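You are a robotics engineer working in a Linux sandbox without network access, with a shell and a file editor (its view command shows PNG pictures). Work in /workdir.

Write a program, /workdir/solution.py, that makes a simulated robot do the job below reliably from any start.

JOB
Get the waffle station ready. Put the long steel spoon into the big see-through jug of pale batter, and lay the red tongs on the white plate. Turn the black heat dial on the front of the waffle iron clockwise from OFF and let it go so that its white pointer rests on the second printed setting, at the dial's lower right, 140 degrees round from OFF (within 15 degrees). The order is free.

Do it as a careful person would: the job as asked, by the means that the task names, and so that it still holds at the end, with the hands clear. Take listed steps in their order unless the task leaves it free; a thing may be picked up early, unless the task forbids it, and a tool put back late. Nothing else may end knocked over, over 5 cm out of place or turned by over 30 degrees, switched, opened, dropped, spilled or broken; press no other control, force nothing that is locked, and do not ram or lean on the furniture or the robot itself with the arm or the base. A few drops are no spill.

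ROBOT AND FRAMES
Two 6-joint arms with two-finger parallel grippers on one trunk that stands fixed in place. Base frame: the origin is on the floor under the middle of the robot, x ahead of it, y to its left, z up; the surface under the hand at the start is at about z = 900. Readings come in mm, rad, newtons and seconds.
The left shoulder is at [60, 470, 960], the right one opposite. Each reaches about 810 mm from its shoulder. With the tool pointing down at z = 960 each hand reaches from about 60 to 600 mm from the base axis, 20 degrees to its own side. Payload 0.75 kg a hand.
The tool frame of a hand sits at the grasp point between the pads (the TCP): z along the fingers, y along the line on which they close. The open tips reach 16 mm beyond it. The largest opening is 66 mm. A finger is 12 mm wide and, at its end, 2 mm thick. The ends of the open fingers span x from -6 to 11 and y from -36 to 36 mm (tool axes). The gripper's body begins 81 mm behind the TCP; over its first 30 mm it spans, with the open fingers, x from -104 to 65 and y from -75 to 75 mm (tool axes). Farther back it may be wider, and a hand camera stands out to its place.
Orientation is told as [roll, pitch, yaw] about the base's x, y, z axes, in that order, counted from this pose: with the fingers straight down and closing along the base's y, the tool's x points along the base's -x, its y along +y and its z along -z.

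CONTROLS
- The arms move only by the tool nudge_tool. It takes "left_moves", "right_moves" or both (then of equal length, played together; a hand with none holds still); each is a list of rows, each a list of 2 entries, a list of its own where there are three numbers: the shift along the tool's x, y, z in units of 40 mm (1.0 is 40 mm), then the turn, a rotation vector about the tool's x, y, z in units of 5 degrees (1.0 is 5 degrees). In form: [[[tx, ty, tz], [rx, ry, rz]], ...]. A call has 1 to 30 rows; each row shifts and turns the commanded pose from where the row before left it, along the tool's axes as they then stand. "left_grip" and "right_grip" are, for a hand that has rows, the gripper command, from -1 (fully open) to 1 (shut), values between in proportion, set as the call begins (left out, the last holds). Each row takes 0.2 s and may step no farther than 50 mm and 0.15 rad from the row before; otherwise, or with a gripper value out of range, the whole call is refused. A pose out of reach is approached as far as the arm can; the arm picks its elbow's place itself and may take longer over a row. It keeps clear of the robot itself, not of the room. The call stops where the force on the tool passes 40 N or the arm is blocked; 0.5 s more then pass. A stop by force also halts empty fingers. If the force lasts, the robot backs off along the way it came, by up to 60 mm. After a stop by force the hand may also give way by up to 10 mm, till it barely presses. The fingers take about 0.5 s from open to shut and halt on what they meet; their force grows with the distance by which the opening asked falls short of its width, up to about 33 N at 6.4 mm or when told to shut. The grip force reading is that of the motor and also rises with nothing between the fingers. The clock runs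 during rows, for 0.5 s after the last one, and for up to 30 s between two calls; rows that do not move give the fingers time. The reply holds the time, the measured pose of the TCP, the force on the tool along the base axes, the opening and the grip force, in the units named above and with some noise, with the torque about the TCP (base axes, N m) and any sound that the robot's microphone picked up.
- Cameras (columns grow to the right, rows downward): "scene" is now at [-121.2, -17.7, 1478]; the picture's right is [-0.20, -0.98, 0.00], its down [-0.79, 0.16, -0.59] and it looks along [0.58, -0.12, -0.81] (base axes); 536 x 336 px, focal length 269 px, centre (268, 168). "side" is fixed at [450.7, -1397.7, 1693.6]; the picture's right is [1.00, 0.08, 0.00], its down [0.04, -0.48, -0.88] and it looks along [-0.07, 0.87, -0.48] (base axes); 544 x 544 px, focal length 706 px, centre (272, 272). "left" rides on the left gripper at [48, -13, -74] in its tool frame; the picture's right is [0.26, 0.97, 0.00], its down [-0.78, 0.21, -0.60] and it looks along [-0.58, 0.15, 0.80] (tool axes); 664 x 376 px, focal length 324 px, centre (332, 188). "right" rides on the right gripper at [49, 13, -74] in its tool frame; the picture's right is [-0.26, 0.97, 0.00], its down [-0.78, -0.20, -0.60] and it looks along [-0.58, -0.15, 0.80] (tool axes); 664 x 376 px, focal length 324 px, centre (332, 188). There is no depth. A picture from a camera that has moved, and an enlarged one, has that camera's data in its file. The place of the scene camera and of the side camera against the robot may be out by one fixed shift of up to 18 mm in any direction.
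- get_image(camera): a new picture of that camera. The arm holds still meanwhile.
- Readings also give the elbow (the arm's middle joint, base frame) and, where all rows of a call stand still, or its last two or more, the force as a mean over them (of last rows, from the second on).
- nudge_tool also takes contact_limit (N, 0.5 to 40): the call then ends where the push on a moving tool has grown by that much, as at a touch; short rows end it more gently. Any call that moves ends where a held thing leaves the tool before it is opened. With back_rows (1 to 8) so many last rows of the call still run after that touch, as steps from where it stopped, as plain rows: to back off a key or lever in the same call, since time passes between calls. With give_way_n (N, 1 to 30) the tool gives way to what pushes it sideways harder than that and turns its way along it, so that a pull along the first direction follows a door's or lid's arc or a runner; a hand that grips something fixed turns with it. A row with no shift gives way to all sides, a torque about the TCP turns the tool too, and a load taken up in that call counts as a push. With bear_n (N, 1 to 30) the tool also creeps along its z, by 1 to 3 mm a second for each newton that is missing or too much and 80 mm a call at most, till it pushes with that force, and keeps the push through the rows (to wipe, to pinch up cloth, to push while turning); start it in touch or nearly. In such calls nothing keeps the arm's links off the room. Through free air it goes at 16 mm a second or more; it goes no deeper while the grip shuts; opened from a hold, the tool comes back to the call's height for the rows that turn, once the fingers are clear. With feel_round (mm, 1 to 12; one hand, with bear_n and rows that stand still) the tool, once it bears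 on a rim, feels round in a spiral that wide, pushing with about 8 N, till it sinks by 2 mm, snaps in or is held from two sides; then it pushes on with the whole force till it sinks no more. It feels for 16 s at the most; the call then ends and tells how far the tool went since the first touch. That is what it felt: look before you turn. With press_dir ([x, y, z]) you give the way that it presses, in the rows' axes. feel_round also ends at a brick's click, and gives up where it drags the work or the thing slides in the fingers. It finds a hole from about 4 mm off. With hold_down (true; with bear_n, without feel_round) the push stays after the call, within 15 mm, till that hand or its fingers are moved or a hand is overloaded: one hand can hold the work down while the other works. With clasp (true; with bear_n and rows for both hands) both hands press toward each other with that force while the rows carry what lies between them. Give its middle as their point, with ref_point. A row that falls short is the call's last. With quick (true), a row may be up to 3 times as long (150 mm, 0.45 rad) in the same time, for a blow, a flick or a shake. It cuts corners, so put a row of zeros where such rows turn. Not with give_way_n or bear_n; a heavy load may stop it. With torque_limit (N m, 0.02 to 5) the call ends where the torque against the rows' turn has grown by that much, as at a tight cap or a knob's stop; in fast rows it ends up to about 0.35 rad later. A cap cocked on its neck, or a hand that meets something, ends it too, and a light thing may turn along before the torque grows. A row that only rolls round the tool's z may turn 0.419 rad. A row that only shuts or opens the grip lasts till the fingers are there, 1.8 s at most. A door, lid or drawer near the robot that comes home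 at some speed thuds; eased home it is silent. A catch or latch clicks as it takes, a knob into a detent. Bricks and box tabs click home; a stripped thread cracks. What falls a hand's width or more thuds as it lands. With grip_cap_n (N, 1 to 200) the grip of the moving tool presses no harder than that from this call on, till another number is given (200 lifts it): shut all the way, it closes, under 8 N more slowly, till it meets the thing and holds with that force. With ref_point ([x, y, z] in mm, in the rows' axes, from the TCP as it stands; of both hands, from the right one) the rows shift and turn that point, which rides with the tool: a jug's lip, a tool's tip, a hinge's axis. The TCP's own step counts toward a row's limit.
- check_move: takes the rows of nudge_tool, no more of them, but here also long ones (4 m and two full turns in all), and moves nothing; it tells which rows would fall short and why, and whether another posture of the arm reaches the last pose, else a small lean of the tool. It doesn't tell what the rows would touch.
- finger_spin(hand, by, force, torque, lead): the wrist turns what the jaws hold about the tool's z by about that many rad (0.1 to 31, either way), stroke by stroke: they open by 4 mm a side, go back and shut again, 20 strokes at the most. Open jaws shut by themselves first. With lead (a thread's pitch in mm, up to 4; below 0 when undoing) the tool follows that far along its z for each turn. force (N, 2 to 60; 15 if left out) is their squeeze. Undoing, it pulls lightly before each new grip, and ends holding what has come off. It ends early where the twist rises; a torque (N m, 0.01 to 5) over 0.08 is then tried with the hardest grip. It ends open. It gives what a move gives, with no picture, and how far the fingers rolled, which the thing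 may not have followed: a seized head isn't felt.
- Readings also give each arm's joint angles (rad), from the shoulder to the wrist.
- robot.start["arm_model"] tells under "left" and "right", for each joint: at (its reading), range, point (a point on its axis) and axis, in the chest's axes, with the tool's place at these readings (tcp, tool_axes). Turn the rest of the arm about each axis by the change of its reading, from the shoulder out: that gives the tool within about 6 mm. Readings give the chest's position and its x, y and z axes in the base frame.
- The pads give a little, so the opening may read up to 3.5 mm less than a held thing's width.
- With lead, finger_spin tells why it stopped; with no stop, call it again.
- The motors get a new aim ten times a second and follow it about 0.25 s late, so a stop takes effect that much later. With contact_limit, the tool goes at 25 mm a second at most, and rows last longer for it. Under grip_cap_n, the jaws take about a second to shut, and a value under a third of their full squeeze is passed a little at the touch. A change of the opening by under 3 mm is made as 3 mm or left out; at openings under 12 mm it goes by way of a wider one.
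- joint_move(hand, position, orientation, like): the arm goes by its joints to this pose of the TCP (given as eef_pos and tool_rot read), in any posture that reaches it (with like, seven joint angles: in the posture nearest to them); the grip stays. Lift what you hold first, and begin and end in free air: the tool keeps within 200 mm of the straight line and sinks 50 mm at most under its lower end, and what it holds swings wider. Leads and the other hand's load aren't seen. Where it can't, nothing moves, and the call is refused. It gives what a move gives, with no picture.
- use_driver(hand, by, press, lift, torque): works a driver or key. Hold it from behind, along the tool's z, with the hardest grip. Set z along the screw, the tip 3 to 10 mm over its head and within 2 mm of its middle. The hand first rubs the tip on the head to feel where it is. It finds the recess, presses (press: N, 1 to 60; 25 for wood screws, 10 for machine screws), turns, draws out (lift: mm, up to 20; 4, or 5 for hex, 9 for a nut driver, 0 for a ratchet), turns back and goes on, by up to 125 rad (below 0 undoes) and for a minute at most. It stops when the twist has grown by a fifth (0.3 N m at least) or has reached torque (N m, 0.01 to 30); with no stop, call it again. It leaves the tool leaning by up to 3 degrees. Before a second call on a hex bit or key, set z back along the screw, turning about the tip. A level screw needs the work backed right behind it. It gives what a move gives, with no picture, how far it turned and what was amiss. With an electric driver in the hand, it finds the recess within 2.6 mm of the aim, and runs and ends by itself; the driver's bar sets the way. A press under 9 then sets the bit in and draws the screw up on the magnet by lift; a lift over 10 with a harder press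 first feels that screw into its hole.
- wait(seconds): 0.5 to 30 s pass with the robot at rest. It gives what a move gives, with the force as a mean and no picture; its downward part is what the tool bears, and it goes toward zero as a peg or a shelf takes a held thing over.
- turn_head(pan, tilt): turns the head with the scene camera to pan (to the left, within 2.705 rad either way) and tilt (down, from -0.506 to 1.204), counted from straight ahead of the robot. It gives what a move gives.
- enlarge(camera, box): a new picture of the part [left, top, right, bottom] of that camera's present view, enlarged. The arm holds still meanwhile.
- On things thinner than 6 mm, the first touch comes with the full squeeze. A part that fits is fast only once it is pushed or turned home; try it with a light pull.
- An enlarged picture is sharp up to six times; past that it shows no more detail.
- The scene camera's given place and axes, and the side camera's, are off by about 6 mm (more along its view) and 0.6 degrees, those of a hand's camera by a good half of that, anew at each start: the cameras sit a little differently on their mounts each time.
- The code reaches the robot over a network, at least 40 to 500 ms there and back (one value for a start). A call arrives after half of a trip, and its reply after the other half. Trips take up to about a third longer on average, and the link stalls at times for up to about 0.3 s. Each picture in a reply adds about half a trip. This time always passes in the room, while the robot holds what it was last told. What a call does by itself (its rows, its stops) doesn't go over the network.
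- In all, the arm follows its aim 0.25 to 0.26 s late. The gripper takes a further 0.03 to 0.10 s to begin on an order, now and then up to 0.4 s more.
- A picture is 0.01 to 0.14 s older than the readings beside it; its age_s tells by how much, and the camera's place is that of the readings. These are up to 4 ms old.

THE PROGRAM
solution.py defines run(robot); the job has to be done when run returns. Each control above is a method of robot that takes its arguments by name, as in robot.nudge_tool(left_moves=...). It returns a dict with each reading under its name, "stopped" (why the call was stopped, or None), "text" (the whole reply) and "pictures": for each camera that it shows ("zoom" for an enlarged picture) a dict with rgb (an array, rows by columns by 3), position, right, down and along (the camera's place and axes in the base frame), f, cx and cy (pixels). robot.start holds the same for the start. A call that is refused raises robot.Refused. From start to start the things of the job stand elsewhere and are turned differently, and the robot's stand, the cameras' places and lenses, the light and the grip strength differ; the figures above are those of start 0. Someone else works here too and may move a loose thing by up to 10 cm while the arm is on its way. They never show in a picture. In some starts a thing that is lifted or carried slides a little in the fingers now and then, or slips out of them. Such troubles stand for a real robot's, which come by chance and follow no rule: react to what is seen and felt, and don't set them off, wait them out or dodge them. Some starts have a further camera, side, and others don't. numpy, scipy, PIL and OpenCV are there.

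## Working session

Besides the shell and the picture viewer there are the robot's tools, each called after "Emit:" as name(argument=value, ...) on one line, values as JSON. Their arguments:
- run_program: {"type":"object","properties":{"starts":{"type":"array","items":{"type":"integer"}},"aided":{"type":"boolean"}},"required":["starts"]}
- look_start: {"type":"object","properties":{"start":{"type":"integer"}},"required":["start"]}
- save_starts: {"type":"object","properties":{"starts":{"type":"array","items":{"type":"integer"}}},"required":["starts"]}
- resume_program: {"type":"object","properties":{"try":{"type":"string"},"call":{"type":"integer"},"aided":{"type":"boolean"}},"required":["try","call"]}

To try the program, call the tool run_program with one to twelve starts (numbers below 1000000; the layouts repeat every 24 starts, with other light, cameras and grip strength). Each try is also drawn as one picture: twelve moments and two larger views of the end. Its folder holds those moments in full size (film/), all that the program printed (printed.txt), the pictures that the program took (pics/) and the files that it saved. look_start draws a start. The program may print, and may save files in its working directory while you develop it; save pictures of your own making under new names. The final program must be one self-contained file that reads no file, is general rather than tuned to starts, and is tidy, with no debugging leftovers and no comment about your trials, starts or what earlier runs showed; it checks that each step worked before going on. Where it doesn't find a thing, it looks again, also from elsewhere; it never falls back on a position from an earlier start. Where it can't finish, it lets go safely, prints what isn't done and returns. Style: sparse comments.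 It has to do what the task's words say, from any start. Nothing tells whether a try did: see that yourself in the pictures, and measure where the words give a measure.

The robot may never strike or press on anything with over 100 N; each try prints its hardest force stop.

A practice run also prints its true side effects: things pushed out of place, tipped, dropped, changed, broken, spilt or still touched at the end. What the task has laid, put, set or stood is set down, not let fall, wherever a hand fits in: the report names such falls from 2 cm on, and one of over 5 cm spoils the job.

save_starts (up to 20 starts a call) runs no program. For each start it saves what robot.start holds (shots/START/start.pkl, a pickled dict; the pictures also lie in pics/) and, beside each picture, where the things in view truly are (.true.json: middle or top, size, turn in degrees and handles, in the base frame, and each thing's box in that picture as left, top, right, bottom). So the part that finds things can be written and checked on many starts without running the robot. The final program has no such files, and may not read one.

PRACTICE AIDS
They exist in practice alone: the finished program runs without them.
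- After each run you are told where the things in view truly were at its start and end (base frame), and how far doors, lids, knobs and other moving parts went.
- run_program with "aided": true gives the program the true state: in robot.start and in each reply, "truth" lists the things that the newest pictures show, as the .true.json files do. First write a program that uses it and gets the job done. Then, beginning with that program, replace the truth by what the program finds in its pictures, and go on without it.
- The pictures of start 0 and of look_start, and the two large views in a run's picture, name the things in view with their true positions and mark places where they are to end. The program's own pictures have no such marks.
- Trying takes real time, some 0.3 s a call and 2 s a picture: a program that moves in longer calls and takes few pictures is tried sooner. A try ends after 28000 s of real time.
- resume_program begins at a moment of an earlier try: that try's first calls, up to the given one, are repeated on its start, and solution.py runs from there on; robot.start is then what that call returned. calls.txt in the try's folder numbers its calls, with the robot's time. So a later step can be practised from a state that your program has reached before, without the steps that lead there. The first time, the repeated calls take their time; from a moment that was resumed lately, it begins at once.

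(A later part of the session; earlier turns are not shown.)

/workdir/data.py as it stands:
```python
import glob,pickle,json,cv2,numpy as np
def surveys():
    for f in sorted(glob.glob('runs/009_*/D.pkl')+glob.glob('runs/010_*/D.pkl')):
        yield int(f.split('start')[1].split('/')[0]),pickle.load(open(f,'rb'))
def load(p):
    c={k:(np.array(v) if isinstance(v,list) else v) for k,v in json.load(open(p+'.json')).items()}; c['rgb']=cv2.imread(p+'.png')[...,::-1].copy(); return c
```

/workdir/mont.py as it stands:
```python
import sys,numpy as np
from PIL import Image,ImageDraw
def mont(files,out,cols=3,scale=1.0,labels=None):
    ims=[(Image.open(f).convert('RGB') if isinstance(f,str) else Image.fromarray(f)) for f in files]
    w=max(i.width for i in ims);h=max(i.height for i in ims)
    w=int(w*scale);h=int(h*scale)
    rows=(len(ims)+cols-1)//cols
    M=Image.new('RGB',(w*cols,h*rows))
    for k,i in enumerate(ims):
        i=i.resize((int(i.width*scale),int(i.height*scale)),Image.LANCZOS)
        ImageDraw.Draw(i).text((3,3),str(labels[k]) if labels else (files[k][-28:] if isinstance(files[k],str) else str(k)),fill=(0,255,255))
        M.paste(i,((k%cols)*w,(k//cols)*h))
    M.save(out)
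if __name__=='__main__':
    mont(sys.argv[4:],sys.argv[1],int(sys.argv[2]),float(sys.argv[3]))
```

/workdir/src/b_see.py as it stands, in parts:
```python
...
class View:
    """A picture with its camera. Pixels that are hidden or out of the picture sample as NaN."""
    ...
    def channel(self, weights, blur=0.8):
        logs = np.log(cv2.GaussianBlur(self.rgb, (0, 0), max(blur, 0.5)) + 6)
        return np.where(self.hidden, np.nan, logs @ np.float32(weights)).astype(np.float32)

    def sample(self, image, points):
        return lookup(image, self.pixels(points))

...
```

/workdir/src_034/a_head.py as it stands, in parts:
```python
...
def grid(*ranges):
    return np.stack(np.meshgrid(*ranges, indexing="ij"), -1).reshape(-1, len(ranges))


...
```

```bash
cd /workdir && cat src/d_job.py; cat src/dbg.py
```

```text
# ---------------------------------------------------------------- the job

TILES = [(x, y) for y in (0, 340, -340) for x in (340, 570)]
FREE_PLACES = np.array([lying(*p) for p in grid([300, 350, 400], range(-400, 501, 50), np.arange(0, 360, 45) * DEG)])
TONGS_RAISED = 14
PINCH = TIP - 3.5 * Z
TRIES = 6
TASKS = {"tongs": "tongs on the plate", "dial": "dial on its second setting", "spoon": "spoon in the jug"}

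# How a thing is fitted from close by, the least quality there, how it is fitted in the hand, how far it may swing,
# the height for the last look, the opening to come down with, the squeeze, and the widest hold that counts.
Handling = namedtuple("Handling", "fit least held swings hover opening squeeze widest")
HANDLING = {"tongs": Handling(fit_tongs, 0.74, held_tongs, np.arange(-80, 81, 2) * DEG, 48, FULL_GAP, 200, 24),
            "spoon": Handling(fit_spoon, 0.55, held_spoon, np.arange(-20, 91, 2) * DEG, 36, 32, 22, 15)}


def grip_on(along, tilt, flipped, height, cant=0):
    """The tool's pose on a lying thing, in its frame: the fingers close across it and point ahead by tilt."""
    axes = turn(cant * DEG * X) @ turn(-tilt * DEG * Y) @ turn(flipped * np.pi * Z) @ DOWN
    return pose([along, 0, height], axes) @ pose(-TIP)


# Ways to hold each thing: the pose, what speaks against it, and whether the thing can go to its goal so.
GRIPS = {
    "tongs": [(grip_on(TONGS_BALANCE + off, tilt, flipped, 4 + abs(cant) / 2.5, cant),
               abs(tilt) / 150 + abs(off) / 110 + abs(cant) / 40, cant == 0 and abs(off) < 30)
              for off in (0, 22, -25, -55, -85) for tilt in (0, -15, 15, -30, 30) for cant in (0, -15, 15)
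              for flipped in (0, 1)],
    "spoon": [(grip_on(SPOON_HOLD[0], 33, flipped, 2), 0.25 * (1 - flipped), True) for flipped in (0, 1)]
             + [(grip_on(along, tilt, flipped, height, cant), abs(tilt) / 150 + abs(cant) / 70, False)
                for along, height, cant in ((-10, 1, 0), (8, 7, -22), (8, 7, 22))
                for tilt in (0, -25, 25) for flipped in (0, 1)]}


def lookout(tool):
    """The pose from which the hand's camera overlooks a place of work."""
    return shifted(tool @ pose([70, 0, -50]), 60 * Z)


def upright_spoon(tip, lean):
    """The spoon with its bowl's tip at a point and its handle leaning toward x."""
    return pose(tip, turn((90 + lean) * DEG * Y) @ turn(np.pi * X)) @ pose(-SPOON_PROFILE[-1])


SPOON_LEANS = np.array([23, 17, 11, 4])  # less lean gives more reach, but less room at the rim
SPOON_IN_JUG = np.array([upright_spoon([30 - 2.3 * lean, 0, JUG_FLOOR], lean) for lean in SPOON_LEANS])
SPOON_LIFT = inv(SPOON_IN_JUG[0]) @ upright_spoon([0, 0, JUG_HEIGHT + 35], 0)


def dial_grip(dial, yaw, pitch, angle):
    """The tool's pose with the fingertips on the dial's fin when that stands at the angle."""
    ahead = turn(yaw * DEG * Z) @ turn(pitch * DEG * Y) @ X
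    across = unit(np.cross(about(X, angle) @ Z, ahead))
    axes = np.stack(np.broadcast_arrays(np.cross(across, ahead), across, ahead), -1)
    return dial @ pose(-FIN_HOLD * X, axes) @ pose(-PINCH)


class Scene:
    """What the head camera knows of the things."""

    def __init__(self, robot):
        self.robot = robot
        self.cameras = {name: View(picture) for name, picture in robot.start["pictures"].items()}
        self.where, self.seen, self.tiles = {}, set(), {}
        self.pan, self.pointer, self.spoon_in_jug = None, None, False

    def turn_head(self, pan):
        if pan != self.pan:
            self.robot.turn_head(pan=pan, tilt=0.8)
            self.cameras["scene"] = View(self.robot.get_image(camera="scene")["pictures"]["scene"])
            self.pan, self.tiles = pan, {}

    def zoom(self, point, radius, camera="scene"):
        view = self.cameras[camera]
        middle, half = view.pixels(point), radius * view.f / ((point - view.origin) @ view.axes[2])
        size = np.array(view.hidden.shape[::-1])
        if half < 0 or np.any(middle < 0) or np.any(middle > size):
            return None
        box = np.clip([middle - [half, 0.63 * half], middle + [half, 0.63 * half]], 0, size)
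        return View(self.robot.enlarge(camera=camera, box=box.astype(int).ravel().tolist())["pictures"]["zoom"])

    def on_plate(self, place, radius=PLATE_RADIUS):
        return "plate" in self.where and norm(place[:2] - self.where["plate"][:2, 3]) < radius

    def spot(self, name, place, camera="scene", span=50, share=1.0):
        """Look closely for a thing at a place; at least that share of it should be in view."""
        kind = KINDS[name]
        place = np.r_[place[:2], kind.height + TONGS_RAISED * (name in HANDLING and self.on_plate(place))]
        view = self.zoom(place + kind.middle, kind.radius, camera)
        frame, quality = kind.find(view, place, span) if view else (None, 0)
        DBG(' spot' if share == 1 else ' stays', name, place, quality, frame)
        if quality < share * kind.least:
            return False
        self.seen.add(name)
        if name == "dial":
            self.pointer = read_dial(view, frame)
            self.where[name] = pose(view.level(frame, place[2], 0 * Z)[:3, 3])
        else:
            self.where[name] = view.level(frame, place[2], kind.middle)
        if name == "jug":
            DBG(' shaft', shaft_in_jug(view, self.where[name]))
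            self.spoon_in_jug = shaft_in_jug(view, self.where[name]) > 0.45
        return True

    def search(self, name, camera="scene"):
        """Look over the counter part by part, then closely at the likeliest places."""
        kind, likely = KINDS[name], []
        for x, y in TILES:
            if (camera, x, y) not in self.tiles:
                self.tiles[camera, x, y] = self.zoom(np.array([x, y, COUNTER + 30]), 290, camera)
            view = self.tiles[camera, x, y]
            frame, quality = kind.find(view, np.array([x, y, kind.height]), 190) if view else (None, 0)
            if quality > 0.5 * kind.least:
                likely.append((quality, view.level(frame, kind.height, kind.middle)[:3, 3]))
            if quality > kind.least + 0.15:
                break
        likely.sort(key=lambda entry: -entry[0])
        return any(self.spot(name, place, camera) for _, place in likely[:2])

    def locate(self, name):
        self.turn_head(0.0)
        if name in self.where and self.spot(name, self.where[name][:3, 3]):
            return
        for pan in (0.0, 0.45, -0.45):
            self.turn_head(pan)
            if self.search(name):
                return
        if "side" in self.cameras:
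            self.search(name, "side")

    def survey(self):
        self.seen, self.tiles, self.pointer, self.spoon_in_jug = set(), {}, None, False
        for name in KINDS:
            if name != "spoon" or not self.spoon_in_jug:
                self.locate(name)
        self.turn_head(0.0)

    def need(self, *names):
        for name in names:
            if name not in self.seen:
                raise Trouble(f"the {name} cannot be seen")

    def stays(self, name):
        """Whether a thing still stands where it did. The hand may hide a part of it."""
        before = self.where[name]
        if not self.spot(name, before[:3, 3], span=120, share=0.6):
            raise Trouble(f"the {name} can no longer be seen")
        return apart(before, self.where[name]) < 10

    def dial_set(self):
        return self.pointer is not None and abs(self.pointer - DIAL_GOAL) < 9 * DEG

    def before_dial(self, points):
        """How much points are in the way of a hand at the dial, from 0 to 1."""
        if "dial" not in self.where:
            return np.zeros(points.shape[:-1])
        return np.maximum(1 - norm((points - at(self.where["dial"], -150 * X))[..., :2], axis=-1) / 200, 0)

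    def solids(self, *left_out):
        found = [] if "counter" in left_out else [(np.eye(4), (0, -2000, 0), (2000, 2000, COUNTER), 0)]
        for name, frame in self.where.items():
            if name not in left_out:
                found += [(frame, *solid) for solid in SOLIDS[name]]
        return found

    def room_for(self, name, frames, *left_out):
        points = at(frames, OUTLINES[name])
        free = distance(points, self.solids(name, "counter", *left_out))
        return np.minimum(np.minimum(free, points[..., 0] - COUNTER_EDGE + 20).min(-1) / 40, 1)


class Station(Scene):
    def __init__(self, robot):
        super().__init__(robot)
        self.arms = [Arm(robot, "left"), Arm(robot, "right")]
        self.tongs_laid = False
        self.way, self.failures = None, Counter()

    # ---- planning

    def ease(self, arm, name, grip, frames):
        tools, solids = frames @ grip, self.solids(name)
        return np.minimum(arm.ease(tools, solids), arm.ease(lookout(tools), solids))

    def goals(self, name):
        if name == "tongs":
            return self.where["plate"] @ pose(TONGS_RAISED * Z, about(Z, np.arange(0, 360, 15) * DEG))
        sides = self.where["jug"] @ pose(axes=about(Z, np.arange(-90, 91, 10) * DEG))
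        return (sides[:, None] @ SPOON_IN_JUG).reshape(-1, 4, 4)

    def rate_goals(self, arm, name, grip, start):
        goals = self.goals(name)
        if name == "tongs":
            value = np.minimum(self.ease(arm, name, grip, goals), self.room_for(name, goals, "plate"))
            value -= 0.1 * np.abs(goals[:, :3, 0] @ self.cameras["scene"].ray(goals[0, :3, 3]))  # best seen side-on
            if not self.dial_set():
                hindrance = self.before_dial(at(goals, OUTLINES[name])).max(-1)
                value -= (hindrance - hindrance.min()) / 2
        else:
            solids = self.solids(name, "jug")
            value = np.minimum(arm.ease(goals @ grip, solids), arm.ease(goals @ SPOON_LIFT @ grip, solids))
            value -= np.resize(SPOON_LEANS[0] - SPOON_LEANS, len(goals)) / 50
        joints = arm.solve(goals @ grip)
        return value - 0.02 * np.abs(joints - arm.solve(start)).sum(-1) - 0.08 * np.abs(joints[:, 3])

    def best_goal(self, arm, grip):
        values = self.rate_goals(arm, arm.load, grip, arm.tool)
        if values.max() < -0.5:
            raise Trouble(f"the goal of the {arm.load} is out of reach with this hold")
        return self.goals(arm.load)[np.argmax(values)]

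    def plan(self, name):
        """Arm, grip, the pose to bring the thing to, and whether that is a goal or a handier place on the way."""
        here = self.where[name]
        ways = [(arm, grip, cost + 0.12 * self.failures[arm, id(grip)], final)
                for arm in self.arms for grip, cost, final in GRIPS[name]]
        picks = np.array([[self.ease(arm, name, grip, here) - cost] for arm, grip, cost, _ in ways])
        puts = np.array([self.rate_goals(arm, name, grip, here @ grip) - (cost if final else 9)
                         for arm, grip, cost, final in ways])

        def best(ends, frames):
            both = np.minimum(picks, ends)
            way, index = np.unravel_index(np.argmax(both + 0.2 * (picks + ends)), both.shape)
            DBG(' plan', name, ways[way][0].name, way % len(GRIPS[name]), both[way, index], picks[way, 0], frames[index])
            return both[way, index], (*ways[way][:2], frames[index])

        value, direct = best(puts, self.goals(name))
        if value < 0.4:
            stops = np.array([self.ease(arm, name, grip, FREE_PLACES) - cost for arm, grip, cost, _ in ways])
            onward = np.minimum(np.minimum(stops, puts.max(1, keepdims=True)).max(0), self.room_for(name, FREE_PLACES))
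            other, detour = best(np.minimum(stops, onward - apart(FREE_PLACES, here) / 3000), FREE_PLACES)
            if other > max(value + 0.15, -0.2):
                return (*detour, False)
        if value < -0.2:
            raise Trouble(f"no hand gets at the {name}")
        return (*direct, True)

    def plan_stroke(self, arms):
        """The best way to turn the dial toward its goal in one stroke."""
        solids, strokes = self.solids(), []
        for arm, pitch, yaw, flip, share in itertools.product(
                arms, (24, 29, 34, 40), range(-30, 31, 5), (0, np.pi), (1, 0.5, 0.35)):
            angles = np.linspace(self.pointer, self.pointer + share * (DIAL_GOAL - self.pointer), 8) + flip
            tools = dial_grip(self.where["dial"], yaw, pitch, angles)
            if np.abs(np.diff(arm.solve(shifted(tools, arm.offset)), axis=0)).max() < 1:
                slant = (pitch ** 2 + yaw ** 2) / 2400 + abs(yaw) / 100
                cost = slant + 0.2 * (share < 1) - 0.1 * share + 0.2 * self.failures[arm, "dial"]
                strokes.append((arm.ease(tools, solids).min() - cost, arm, yaw, pitch, angles))
        if not strokes:
            raise Trouble("no hand gets at the dial")
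        DBG(' stroke', *[(s[0], s[1].name, s[2], s[3], s[4][[0, -1]] / DEG) for s in [max(strokes, key=lambda stroke: stroke[0])]][0])
        return max(strokes, key=lambda stroke: stroke[0])[1:]

    # ---- handling

    def go(self, arm, tool):
        arm.travel(shifted(tool, arm.offset), self.solids(arm.load))

    def sight(self, arm, name, span, *heading):
        """Find a thing with the hand's camera, which tells how far that arm's readings are off there."""
        kind, known, view = KINDS[name], self.where[name], arm.view()
        frame, quality = kind.find(view, known[:3, 3] + arm.offset, span, *heading)
        DBG(' sight', name, quality, frame, None if frame is None else (frame - known)[:3, 3])
        if quality < kind.least_near:
            raise Trouble(f"the hand's camera does not find the {name}")
        arm.offset = ((frame if name == "dial" else view.level(frame, known[2, 3], kind.middle)) - known)[:3, 3]
        return frame

    def pick_up(self, arm, name, grip):
        how, known, self.way = HANDLING[name], self.where[name], (arm, id(grip))
        self.go(arm, lookout(known @ grip))
        frame = self.sight(arm, name, 60, turn_of(known)[2])
        arm.reach(pose(known[:3, 3] + arm.offset + how.hover * Z, frame[:3, :3]) @ grip, (8, 8, 10))
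        view = arm.view()
        frame, quality, share = how.fit(view, frame, 0)
        DBG(' near', frame, quality, share)
        if quality < how.least or share < 0.08:
            raise Trouble(f"the {name} cannot be seen under the hand")
        tool = view.level(frame, known[2, 3], at(grip, TIP) + KINDS[name].middle) @ grip
        if how.opening < FULL_GAP:
            arm.open_to(how.opening)
        try:
            arm.reach(shifted(tool, (how.hover - 18) * Z), (4, 4, 9))
            if arm.touch(tool, -Z, 24) > 14:
                raise Trouble("something is in the fingers' way")
            arm.shut(how.squeeze, how.widest)
            arm.load, arm.grip = name, grip
        finally:
            if not arm.load:
                arm.open_to(how.opening)
            arm.back_off(75 * Z)

    def swing(self, arm, assumed=0):
        """How far the load has swung in the fingers, as the head camera sees it."""
        how, frame = HANDLING[arm.load], shifted(arm.tool, -arm.offset) @ inv(arm.grip)
        view = self.zoom(frame[:3, 3], 230)
        return fit_swing(view, frame, at(arm.grip, PINCH), how.held, how.swings, assumed) if view else assumed

    def set_down(self, arm, goal):
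        """Lower the load from just above a place till it rests, and let it go."""
        name = arm.load
        if abs(arm.touch(shifted(goal @ arm.grip, arm.offset), -Z, 30)) > 30:
            raise Trouble(f"the {name} did not come to rest")
        self.where[name] = goal
        for gap in np.linspace(arm.gap, HANDLING[name].opening, 4)[1:]:
            arm.open_to(gap)
        arm.back_off(75 * Z)

    def hover(self, arm, tool, height=22):
        arm.reach(shifted(tool, arm.offset + height * Z), (6, 6, 10), 15)

    def lay_aside(self, arm, place=None):
        if place is None:
            values = np.minimum(self.ease(arm, arm.load, arm.grip, FREE_PLACES), self.room_for(arm.load, FREE_PLACES))
            place = FREE_PLACES[np.argmax(values - apart(FREE_PLACES, arm.tool) / 2000)]
        self.go(arm, shifted(place @ arm.grip, 110 * Z))
        self.hover(arm, place @ arm.grip)
        self.set_down(arm, place)

    def move_tongs(self):
        self.need("tongs", "plate")
        arm, grip, goal, final = self.plan("tongs")
        self.tongs_laid = False
        self.pick_up(arm, "tongs", grip)
        if not final:
            return self.lay_aside(arm, goal)
        for _ in range(4):
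            goal = self.best_goal(arm, grip)
            self.go(arm, lookout(goal @ grip))
            if not self.stays("plate"):
                continue
            with suppress(Trouble):
                self.sight(arm, "plate", 90)
                arm.offset *= 0.6  # from this far, the hand's tilt weighs too much
            if abs(self.swing(arm)) > 20 * DEG:
                raise Trouble("the tongs have swung in the fingers")
            self.hover(arm, goal @ grip, 80)
            self.hover(arm, goal @ grip)
            if self.stays("plate"):
                self.set_down(arm, goal)
                self.tongs_laid = True
                return
        raise Trouble("the plate keeps moving")

    def offset_at_jug(self, arm, tool):
        """The arm's offset over the jug, taken with the empty hand, or None."""
        joints = arm.solve(tool if tool[2, 0] > 0 else tool @ pose(axes=turn(np.pi * Z)))
        self.go(arm, shifted(arm.forward(np.clip(joints, JOINT_LOW + 0.1, JOINT_HIGH - 0.1)), -40 * Z))
        offset = None
        with suppress(Trouble):
            self.sight(arm, "jug", 60)
            offset = arm.offset
        if not self.stays("jug"):
            raise Trouble("the jug has been moved")
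        return offset

    def move_spoon(self):
        self.need("spoon", "jug")
        arm, grip, goal, final = self.plan("spoon")
        offset = self.offset_at_jug(arm, goal @ SPOON_LIFT @ grip) if final else None
        self.pick_up(arm, "spoon", grip)
        if not final:
            return self.lay_aside(arm, goal)
        if offset is not None:
            arm.offset = offset
        swing = 0
        for _ in range(4):
            grip = swung(-swing, at(arm.grip, PINCH)) @ arm.grip
            goal = self.best_goal(arm, grip)
            over = goal @ SPOON_LIFT @ grip
            self.go(arm, over)
            arm.reach(shifted(over, arm.offset), 4)
            assumed, swing = swing, self.swing(arm, swing)
            if swing != assumed or not self.stays("jug"):
                continue
            try:
                self.hover(arm, goal @ grip)
                if abs(arm.touch(shifted(goal @ grip, arm.offset), -Z, 16)) < 26 and self.stays("jug"):
                    arm.open_to(24)
                    self.where["spoon"] = goal
                    arm.back_off(16 * Z)
                    return arm.back_off(42 * (Z - arm.tool[:3, 2]))
            finally:
                if arm.load:
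                    arm.reach(shifted(over, arm.offset), 20, 12)
        raise Trouble("the spoon does not go into the jug")

    def close_in(self, arm, dial, grip):
        """Bring the fingers round the dial's fin by sight; tells where the dial then is."""
        for short, within, opening in ((40, 20, 32), (22, 4, None), (12, 3.5, 20)):
            for _ in range(3):
                arm.move(arm.line(dial @ grip @ pose(-short * Z)), 6)
                dial = fit_knob(arm.view(), dial, self.pointer)
                if dial is None:
                    raise Trouble("the dial cannot be seen between the fingers")
                miss = at(inv(dial @ grip) @ arm.tool, PINCH + short * Z) - PINCH
                DBG('   on fin', short, miss, dial[:3, 3])
                if norm(miss) < within:
                    break
            if opening:
                arm.open_to(opening)
        arm.move(arm.line(dial @ grip), 5)
        DBG('   on fin', 0, at(inv(dial @ grip) @ arm.tool, PINCH) - PINCH, dial[:3, 3])
        return dial

    def turn_dial(self):
        self.need("dial")
        if self.pointer is None:
            raise Trouble("the dial's pointer cannot be read")
        arm, yaw, pitch, angles = self.plan_stroke(self.arms)
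        self.way = arm, "dial"
        self.go(arm, dial_grip(self.where["dial"], yaw, pitch, angles[0]) @ pose(-80 * Z, turn(14 * DEG * Y)))
        dial = self.sight(arm, "dial", 50)
        arm, yaw, pitch, angles = self.plan_stroke([arm])
        arm.travel(dial_grip(dial, yaw, pitch, angles[0]) @ pose(-60 * Z), self.solids())
        try:
            tools = dial_grip(self.close_in(arm, dial, dial_grip(np.eye(4), yaw, pitch, angles[0])), yaw, pitch, angles)
            arm.shut(10, 17)
            arm.roll(turn_of(inv(tools[0]) @ tools[-1])[2] + turn_of(inv(arm.tool) @ tools[0])[2], PINCH)
            DBG('   turn err', arm.tool[:3, 3] - tools[-1][:3, 3], turn_of(inv(tools[-1]) @ arm.tool) / DEG)
            arm.back_off(-5 * arm.tool[:3, 2])  # else the fingertips drag the dial as they open
        finally:
            arm.open_to(max(arm.gap, 22))
            arm.back_off(-60 * arm.tool[:3, 2])

    def clear(self):
        """Lay down what is still held and bring the open hands out of the way."""
        self.way = None
        for arm in self.arms:
            if arm.load:
                self.lay_aside(arm)
            if apart(arm.tool, arm.rest) > 40:
                arm.travel(arm.rest, self.solids())
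            if arm.gap < FULL_GAP - 3:
                arm.open_to(FULL_GAP)
            arm.offset = np.zeros(3)

    def let_go(self):
        """The last resort: lower a load where it is."""
        for arm in self.arms:
            if arm.load:
                arm.touch(shifted(arm.tool, (COUNTER - arm.tool[2, 3]) * Z), -Z, 0)
                arm.open_to(FULL_GAP)
                arm.back_off(75 * Z)

    def undone(self):
        done = {"tongs": self.tongs_laid and "tongs" in self.seen and self.on_plate(self.where["tongs"][:3, 3], 45),
                "dial": self.dial_set(), "spoon": self.spoon_in_jug}
        order = ["tongs", "dial", "spoon"]
        if {"plate", "tongs"} <= self.seen:
            if self.before_dial(self.where["plate"][:3, 3]) > self.before_dial(self.where["tongs"][:3, 3]):
                order = ["dial", "tongs", "spoon"]
        return [name for name in order if not done[name] and name in ONLY]


def run(robot):
    try:
        run_(robot)
    except Exception:
        import traceback; print(traceback.format_exc()); END()
def run_(robot):
    station = Station(WRAP(robot))
    steps = {"tongs": station.move_tongs, "dial": station.turn_dial, "spoon": station.move_spoon}
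    tries = Counter()
    for _ in range(len(steps) * TRIES + 4):
        try:
            station.clear()
            station.survey()
            todo = [name for name in station.undone() if tries[name] < TRIES]
            if not todo:
                break
            name = min(todo, key=lambda step: tries[step] // 3)
            tries[name] += 1
            steps[name]()
        except (Trouble, robot.Refused) as trouble:
            print("Trouble:", trouble)
            station.failures[station.way] += 1
    with suppress(Trouble, robot.Refused):
        station.let_go()
    for name in station.undone():
        print("Not done:", TASKS[name])
    END()
np.set_printoptions(precision=1, suppress=True, linewidth=220)
QUIET=False
def DBG(*a):
    if not QUIET: print(*[(f'{x:.2f}' if isinstance(x,(float,np.floating)) else (f'{x[:3,3]}{turn_of(x)/DEG}' if getattr(x,'shape',0)==(4,4) else x)) for x in a])
import pickle
def SAVE(tag,*a):
    import os
    k=0
    while os.path.exists(f'{tag}{k}.pkl'): k+=1
    pickle.dump([dict(rgb=np.uint8(x.rgb),position=x.origin,right=x.axes[0],down=x.axes[1],along=x.axes[2],f=x.f,cx=x.centre[0]+.5,cy=x.centre[1]+.5) if hasattr(x,'hidden') else x for x in a],open(f'{tag}{k}.pkl','wb'))
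def END(): print(' '*3000+'.')
import atexit
OPT={}
ONLY=['tongs','dial','spoon']
def LOOK(st,arm):
    if arm.load:
        r=st.robot.r.get_image(camera=arm.name); t={t['name']:t for t in r.get('truth',[])}.get(arm.load,{})
        F=shifted(arm.tool,-arm.offset)@inv(arm.grip)
        DBG(' look',arm.load,F[:3,3],t.get('centre'),t.get('size'))
        v=View(r['pictures'][arm.name]); v.origin+=arm.tool[:3,:3]@arm.camera_shift
        SAVE('hand_'+arm.load,v,arm.tool,arm.grip,arm.gap)
        if arm.load=='spoon' and F[2,3]>1080: SAVE('held',st.zoom(F[:3,3],190),F,st.where['jug'],arm.grip)
class WRAP:
    def __init__(s,r): s.r=r; s.start=r.start; s.Refused=r.Refused; s.n=0
    def __getattr__(s,k):
        def f(**a):
            o=getattr(s.r,k)(**a); s.n+=1
            if k=='nudge_tool':
                h='left' if 'left_moves' in a else 'right'
                t={t['name']:t for t in o.get('truth',[])}
                DBG(f'     #{s.n} t{o["time"]}',h[0],len(a[h+'_moves']),{k[-5:]:round(float(v),2) for k,v in a.items() if not isinstance(v,list)},np.array(o[h+'_eef_pos']),'F',np.array(o[h+'_wrist_force']).round(),'gap',o[h+'_finger_gap'],o[h+'_gripper_force'],str(o['stopped'] or '')[:70],t.get('waffle heat dial',{}).get('now',''),*[l[:150] for l in o['text'].split('\n') if not l.startswith(('left_','right_','chest','head','time','left joints','right joints','stopped'))])
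            return o
        return f
```

```bash
cd /workdir && ls shots/0 shots/0/pics; head -c 1500 shots/0/pics/*scene.true.json; cat dv.py; cat t12.py; cat t28.py
```

```text
shots/0:
pics
start.pkl

shots/0/pics:
000_left.json
000_left.png
000_left.true.json
000_right.json
000_right.png
000_right.true.json
000_scene.json
000_scene.png
000_scene.true.json
000_side.json
000_side.png
000_side.true.json
{"time_s": 0.0, "things": [{"name": "spoon", "centre": [264.0, 119.0, 909.0], "size": [189.0, 39.0, 18.0], "yaw": -73.0, "tilt": 0, "foot_top_z": [900.0, 918.0], "handles": [[256.0, 144.0, 908.0]], "box": [144, 172, 217, 209]}, {"name": "batter jug", "centre": [548.0, 168.0, 973.0], "size": [140.0, 108.0, 145.0], "yaw": -60.0, "tilt": 0, "foot_top_z": [900.0, 1045.0], "handles": [[580.0, 112.0, 997.0]], "box": [121, 68, 178, 129]}, {"name": "tongs", "centre": [415.0, -139.0, 915.0], "size": [269.0, 45.0, 30.0], "yaw": -65.0, "tilt": 0, "foot_top_z": [900.0, 930.0], "handles": [[389.0, -117.0, 915.0]], "box": [229, 107, 302, 159]}, {"name": "side plate", "centre": [435.0, -506.0, 910.0], "size": [200.0, 197.0, 20.0], "yaw": -44.0, "tilt": 0, "foot_top_z": [900.0, 920.0], "box": [353, 88, 421, 131]}, {"name": "waffle heat dial", "centre": [532.0, -19.0, 964.0], "handles": [[526.0, -19.0, 964.0]], "moves": "turns", "axis": [1.0, 0.0, 0.0], "pivot": [539.0, -19.0, 964.0], "now": 0.0, "shut_open": [0.0, 210.0], "box": [217, 90, 230, 104]}, {"name": "blender speed dial", "centre": [650.0, 671.0, 1066.0], "handles": [[647.0, 671.0, 1070.0]], "moves": "turns", "axis": [0.56, 0.0, -0.83], "pivot": [654.0, 671.0, 1059.0], "now": 0.0, "shut_open": [0.0, 120.0]}]}import solution as S, pickle, glob, sys
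from solution import *
from data import load
from mont import mont
_s=pickle.load(open('shots/0/start.pkl','rb'))
def campose(c): return pose(c['position'],np.array([c['right'],c['down'],c['along']]).T)
def handview(path,gap=66):
    h='left' if 'left' in path.split('/')[-1] else 'right'
    c0=load(path.rsplit('/',1)[0]+'/000_'+h); t0=pose(_s[h+'_eef_pos'],Rotation.from_euler('xyz',_s[h+'_tool_rot']).as_matrix()@DOWN)
    c=load(path); tool=campose(c)@inv(campose(c0))@t0
    v=View(c,4*DEG); v.origin+=tool[:3,:3]@camera_offset(View(c0),t0)[0]; hide_fingers(v,tool,gap); return v,tool
def draw(v,*sets,gain=1.5,k=1):
    im=cv2.resize(np.uint8(np.clip(v.rgb*gain,0,255)),None,fx=k,fy=k,interpolation=cv2.INTER_CUBIC); im[cv2.resize(np.uint8(v.hidden),None,fx=k,fy=k)>0,2]=90
    for P,c in zip(sets,[(0,255,0),(0,255,255),(255,0,255),(255,255,0)]*3):
        for p in (v.pixels(np.reshape(P,(-1,3)))+.5)*k-.5: cv2.circle(im,tuple(np.int32(np.clip(p,-99,9999)*16)),12,c,-1,cv2.LINE_AA,4)
    return im
def jugpts(F):
    a=np.linspace(0,6.28,30); return np.vstack([circle(F[None,:3,3],JUG_FOOT+(JUG_MOUTH-JUG_FOOT)*h/JUG_HEIGHT-i,h,a)[0] for h,i in ((JUG_HEIGHT,0),(BATTER,1.5))])
def dialpts(F): return at(F,np.vstack([np.array([0,-ri,up])+np.array([[0,1,1],[0,1,-1],[0,-1,-1],[0,-1,1]])*[0,w/2,h/2] for t,ri,up,w,h in PANEL_WORDS]))
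def tongspts(F): return at(F,tongs_arms(np.r_[np.linspace(*TONGS_SLEEVE,10),np.linspace(*TONGS_BLADE,4)]))
import time,sys,pickle
import solution as S
from solution import *
from data import surveys
class R: start=pickle.load(open('shots/0/start.pkl','rb'))
st=Station(R); S.ONLY=list(TASKS)
for i,D in surveys():
    T=D['truth']; L=lambda n: lying(*T[n]['centre'][:2],T[n]['yaw']*DEG)
    st.where={'dial':pose(T['waffle heat dial']['pivot']),'plate':pose(L('side plate')[:3,3]),'jug':pose(at(L('batter jug'),[-16,0,0])),'tongs':L('tongs')@pose([0,-16,0]),'spoon':L('spoon')}
    st.seen=set(st.where); st.pointer=0
    log=[]; S.DBG=lambda *a: log.append(f'{a[2][0]} g{a[3]} {a[4]:.2f}' if 'plan' in a[0] else f'[{a[1]:.2f} {a[2][0]} y{a[3]} p{a[4]} {a[5][1]-a[5][0]:.0f}]')
    first=st.undone()[0]; st.plan_stroke(st.arms)
    a=st.plan('tongs'); st.where['tongs']=a[2]
    st.plan_stroke(st.arms)
    b=st.plan('spoon')
    print(i%24,st.where['dial'][:2,3].round(),first[0],*log)
exec(open('t12.py').read().split('for i,D')[0])
rng=np.random.default_rng(int(sys.argv[1])); res={'tongs':[],'spoon':[]}; t0=time.time()
for i,D in surveys():
    T=D['truth']; L=lambda n: lying(*T[n]['centre'][:2],T[n]['yaw']*DEG)
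    W={'dial':pose(T['waffle heat dial']['pivot']),'plate':pose(L('side plate')[:3,3]),'jug':pose(at(L('batter jug'),[-16,0,0])),'tongs':L('tongs')@pose([0,-16,0]),'spoon':L('spoon')}
    for name in res:
      for rep in range(int(sys.argv[2])):
        st.where=dict(W); a=rng.uniform(0,6.28); st.where[name]=shifted(W[name],rng.uniform(60,100)*np.array([np.cos(a),np.sin(a),0]))
        if name=='spoon': del st.where['tongs']
        P=at(st.where[name],OUTLINES[name])
        if P[:,0].min()<200 or distance(P,st.solids(name,'counter','jug')).min()<5 or norm(P[:,:2]-W['jug'][:2,3],axis=1).min()<65: continue
        log=[]; S.DBG=lambda *a: log.append((a[4],a[5]))
        try: st.plan(name); ok=1
        except Trouble: ok=0
        v=max(l[0] for l in log); res[name].append(v)
        if v<-0.1: print(i%24,name,ok,round(v,2),'ease',round(max(st.ease(arm,name,g,st.where[name]) for arm in st.arms for g,_,_ in GRIPS[name]),2),st.where[name][:2,3].round(),T[name]['yaw'],'dial',W['dial'][:2,3],'jug',W['jug'][:2,3].round())
for k,v in res.items(): print(k,len(v),np.percentile(v,[5,10,25,50]))
print(time.time()-t0)
```

```bash
cd /workdir && cat > t34.py <<'E'
from dv import *
from data import surveys
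import json
o=[]
DX={i%24:D['truth']['waffle heat dial']['pivot'] for i,D in surveys()}
for i in range(24):
    d=f'shots/{i}'
    s=pickle.load(open(d+'/start.pkl','rb')); v=View(s['pictures']['scene'])
    xs=np.arange(100,360,1.);P=grid(xs,np.arange(-200,300,10),[900]).reshape(len(xs),-1,3)
    pr=np.nanmedian(v.sample(v.channel([.4,.4,.2]),P),1); g=pr[4:]-pr[:-4]
    print(i,DX[i][:2],xs[2+np.nanargmax(np.abs(g))],round(float(g[np.nanargmax(np.abs(g))]),2), DX[i][0]-xs[2+np.nanargmax(np.abs(g))])
    P=grid(np.arange(400,100,-1.),np.arange(300,-300,-1.),[900]).reshape(300,600,3)
    im=np.stack([np.nan_to_num(v.sample(np.ascontiguousarray(v.rgb[...,c]),P)) for c in range(3)],-1)*1.5
    for x in (200,250,300): im[400-x,::4]=[0,255,0]
    cv2.imwrite(f'/tmp/e{i:02d}.png',np.uint8(np.clip(im,0,255))[...,::-1])
E
python3 t34.py; python3 mont.py v/edges.png 4 0.6 /tmp/e[0-2][0-9].png
```

```text
0 [539.0, -19.0] 147.0 0.33 392.0
1 [539.0, 31.0] 148.0 0.44 391.0
2 [589.0, 81.0] 150.0 0.39 439.0
3 [539.0, 31.0] 147.0 0.38 392.0
4 [539.0, -19.0] 134.0 0.45 405.0
5 [539.0, 31.0] 136.0 0.32 403.0
6 [539.0, -19.0] 151.0 0.38 388.0
7 [539.0, 31.0] 145.0 0.42 394.0
8 [589.0, -19.0] 137.0 0.38 452.0
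9 [539.0, 81.0] 153.0 0.31 386.0
10 [539.0, 31.0] 129.0 0.34 410.0
11 [539.0, 81.0] 152.0 0.27 387.0
12 [539.0, -19.0] 158.0 0.27 381.0
13 [539.0, 31.0] 143.0 0.4 396.0
14 [539.0, -19.0] 161.0 0.38 378.0
15 [539.0, 31.0] 148.0 0.39 391.0
16 [539.0, -19.0] 154.0 0.4 385.0
17 [539.0, -69.0] 134.0 0.35 405.0
18 [539.0, 31.0] 136.0 0.41 403.0
19 [539.0, -69.0] 135.0 0.39 404.0
20 [539.0, 31.0] 135.0 0.4 404.0
21 [589.0, -19.0] 157.0 0.37 432.0
22 [539.0, 31.0] 151.0 0.33 388.0
23 [539.0, -19.0] 151.0 0.4 388.0
```

View /workdir/v/edges.png

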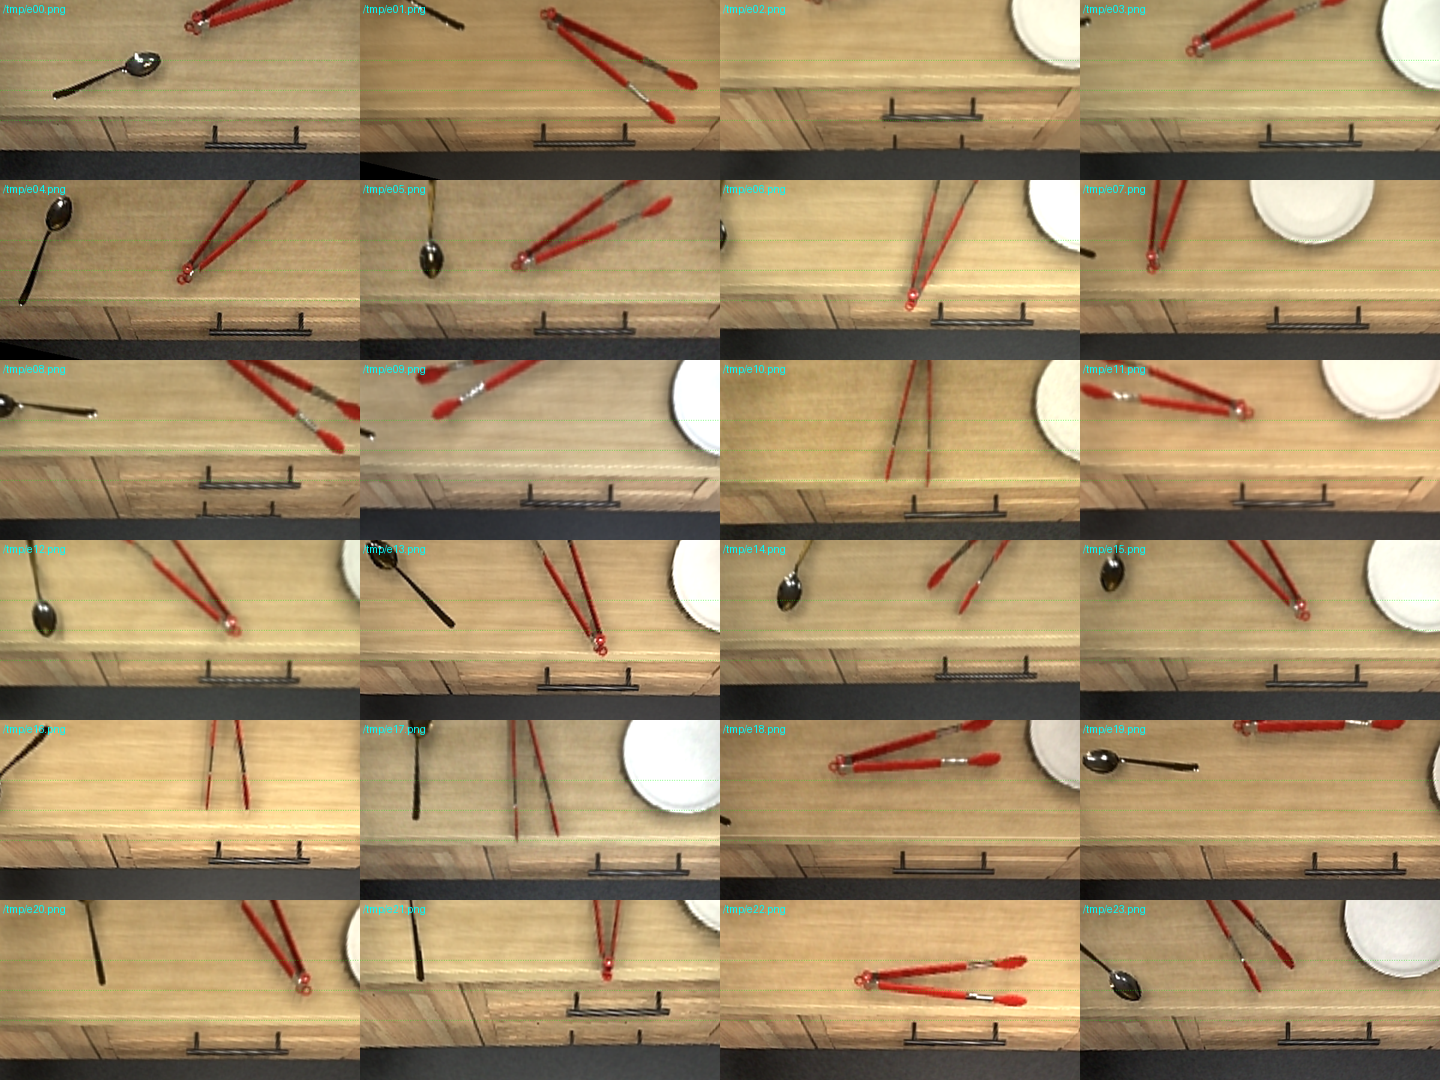

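```bash
cd /workdir && python3 mont.py v/edges.png 2 1.2 /tmp/e00.png /tmp/e02.png /tmp/e13.png /tmp/e21.png /tmp/e09.png /tmp/e08.png; ls runs/034_start1202/pics | head -100; sed -n 40,70p runs/034_start1202/calls.txt | cut -c1-160
```

```text
000_left.json
000_left.png
000_right.json
000_right.png
000_scene.json
000_scene.png
000_side.json
000_side.png
004_scene.json
004_scene.png
005_zoom.json
005_zoom.png
006_zoom.json
006_zoom.png
007_zoom.json
007_zoom.png
008_zoom.json
008_zoom.png
009_zoom.json
009_zoom.png
010_zoom.json
010_zoom.png
011_zoom.json
011_zoom.png
012_zoom.json
012_zoom.png
013_zoom.json
013_zoom.png
014_zoom.json
014_zoom.png
018_left.json
018_left.png
020_left.json
020_left.png
023_zoom.json
023_zoom.png
024_zoom.json
024_zoom.png
025_zoom.json
025_zoom.png
026_zoom.json
026_zoom.png
027_zoom.json
027_zoom.png
028_zoom.json
028_zoom.png
029_zoom.json
029_zoom.png
032_left.json
032_left.png
034_left.json
034_left.png
060_zoom.json
060_zoom.png
061_zoom.json
061_zoom.png
062_zoom.json
062_zoom.png
063_zoom.json
063_zoom.png
064_zoom.json
064_zoom.png
067_right.json
067_right.png
069_right.json
069_right.png
082_zoom.json
082_zoom.png
083_zoom.json
083_zoom.png
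084_zoom.json
084_zoom.png
085_zoom.json
085_zoom.png
086_zoom.json
086_zoom.png
089_left.json
089_left.png
092_left.json
092_left.png
096_left.json
096_left.png
098_left.json
098_left.png
110_zoom.json
110_zoom.png
111_zoom.json
111_zoom.png
112_zoom.json
112_zoom.png
113_zoom.json
113_zoom.png
114_zoom.json
114_zoom.png
117_left.json
117_left.png
118_zoom.json
118_zoom.png
122_left.json
122_left.png
40 80.0 s nudge_tool
41 81.4 s nudge_tool
42 82.8 s nudge_tool
43 84.2 s nudge_tool
44 85.6 s nudge_tool
45 87.0 s nudge_tool
46 88.2 s nudge_tool
47 91.6 s nudge_tool
48 96.8 s nudge_tool
49 96.9 s enlarge
50 97.3 s enlarge
51 97.5 s enlarge
52 97.8 s enlarge
53 98.6 s enlarge
54 106.1 s nudge_tool
55 106.2 s get_image
56 108.9 s nudge_tool
57 109.0 s get_image
58 110.1 s nudge_tool
59 111.5 s nudge_tool
60 112.9 s nudge_tool
61 114.3 s nudge_tool
62 115.7 s nudge_tool
63 118.3 s nudge_tool
64 120.9 s nudge_tool
65 124.5 s nudge_tool
66 129.7 s nudge_tool
67 129.8 s enlarge
68 130.2 s enlarge
69 130.4 s enlarge
70 130.7 s enlarge
```

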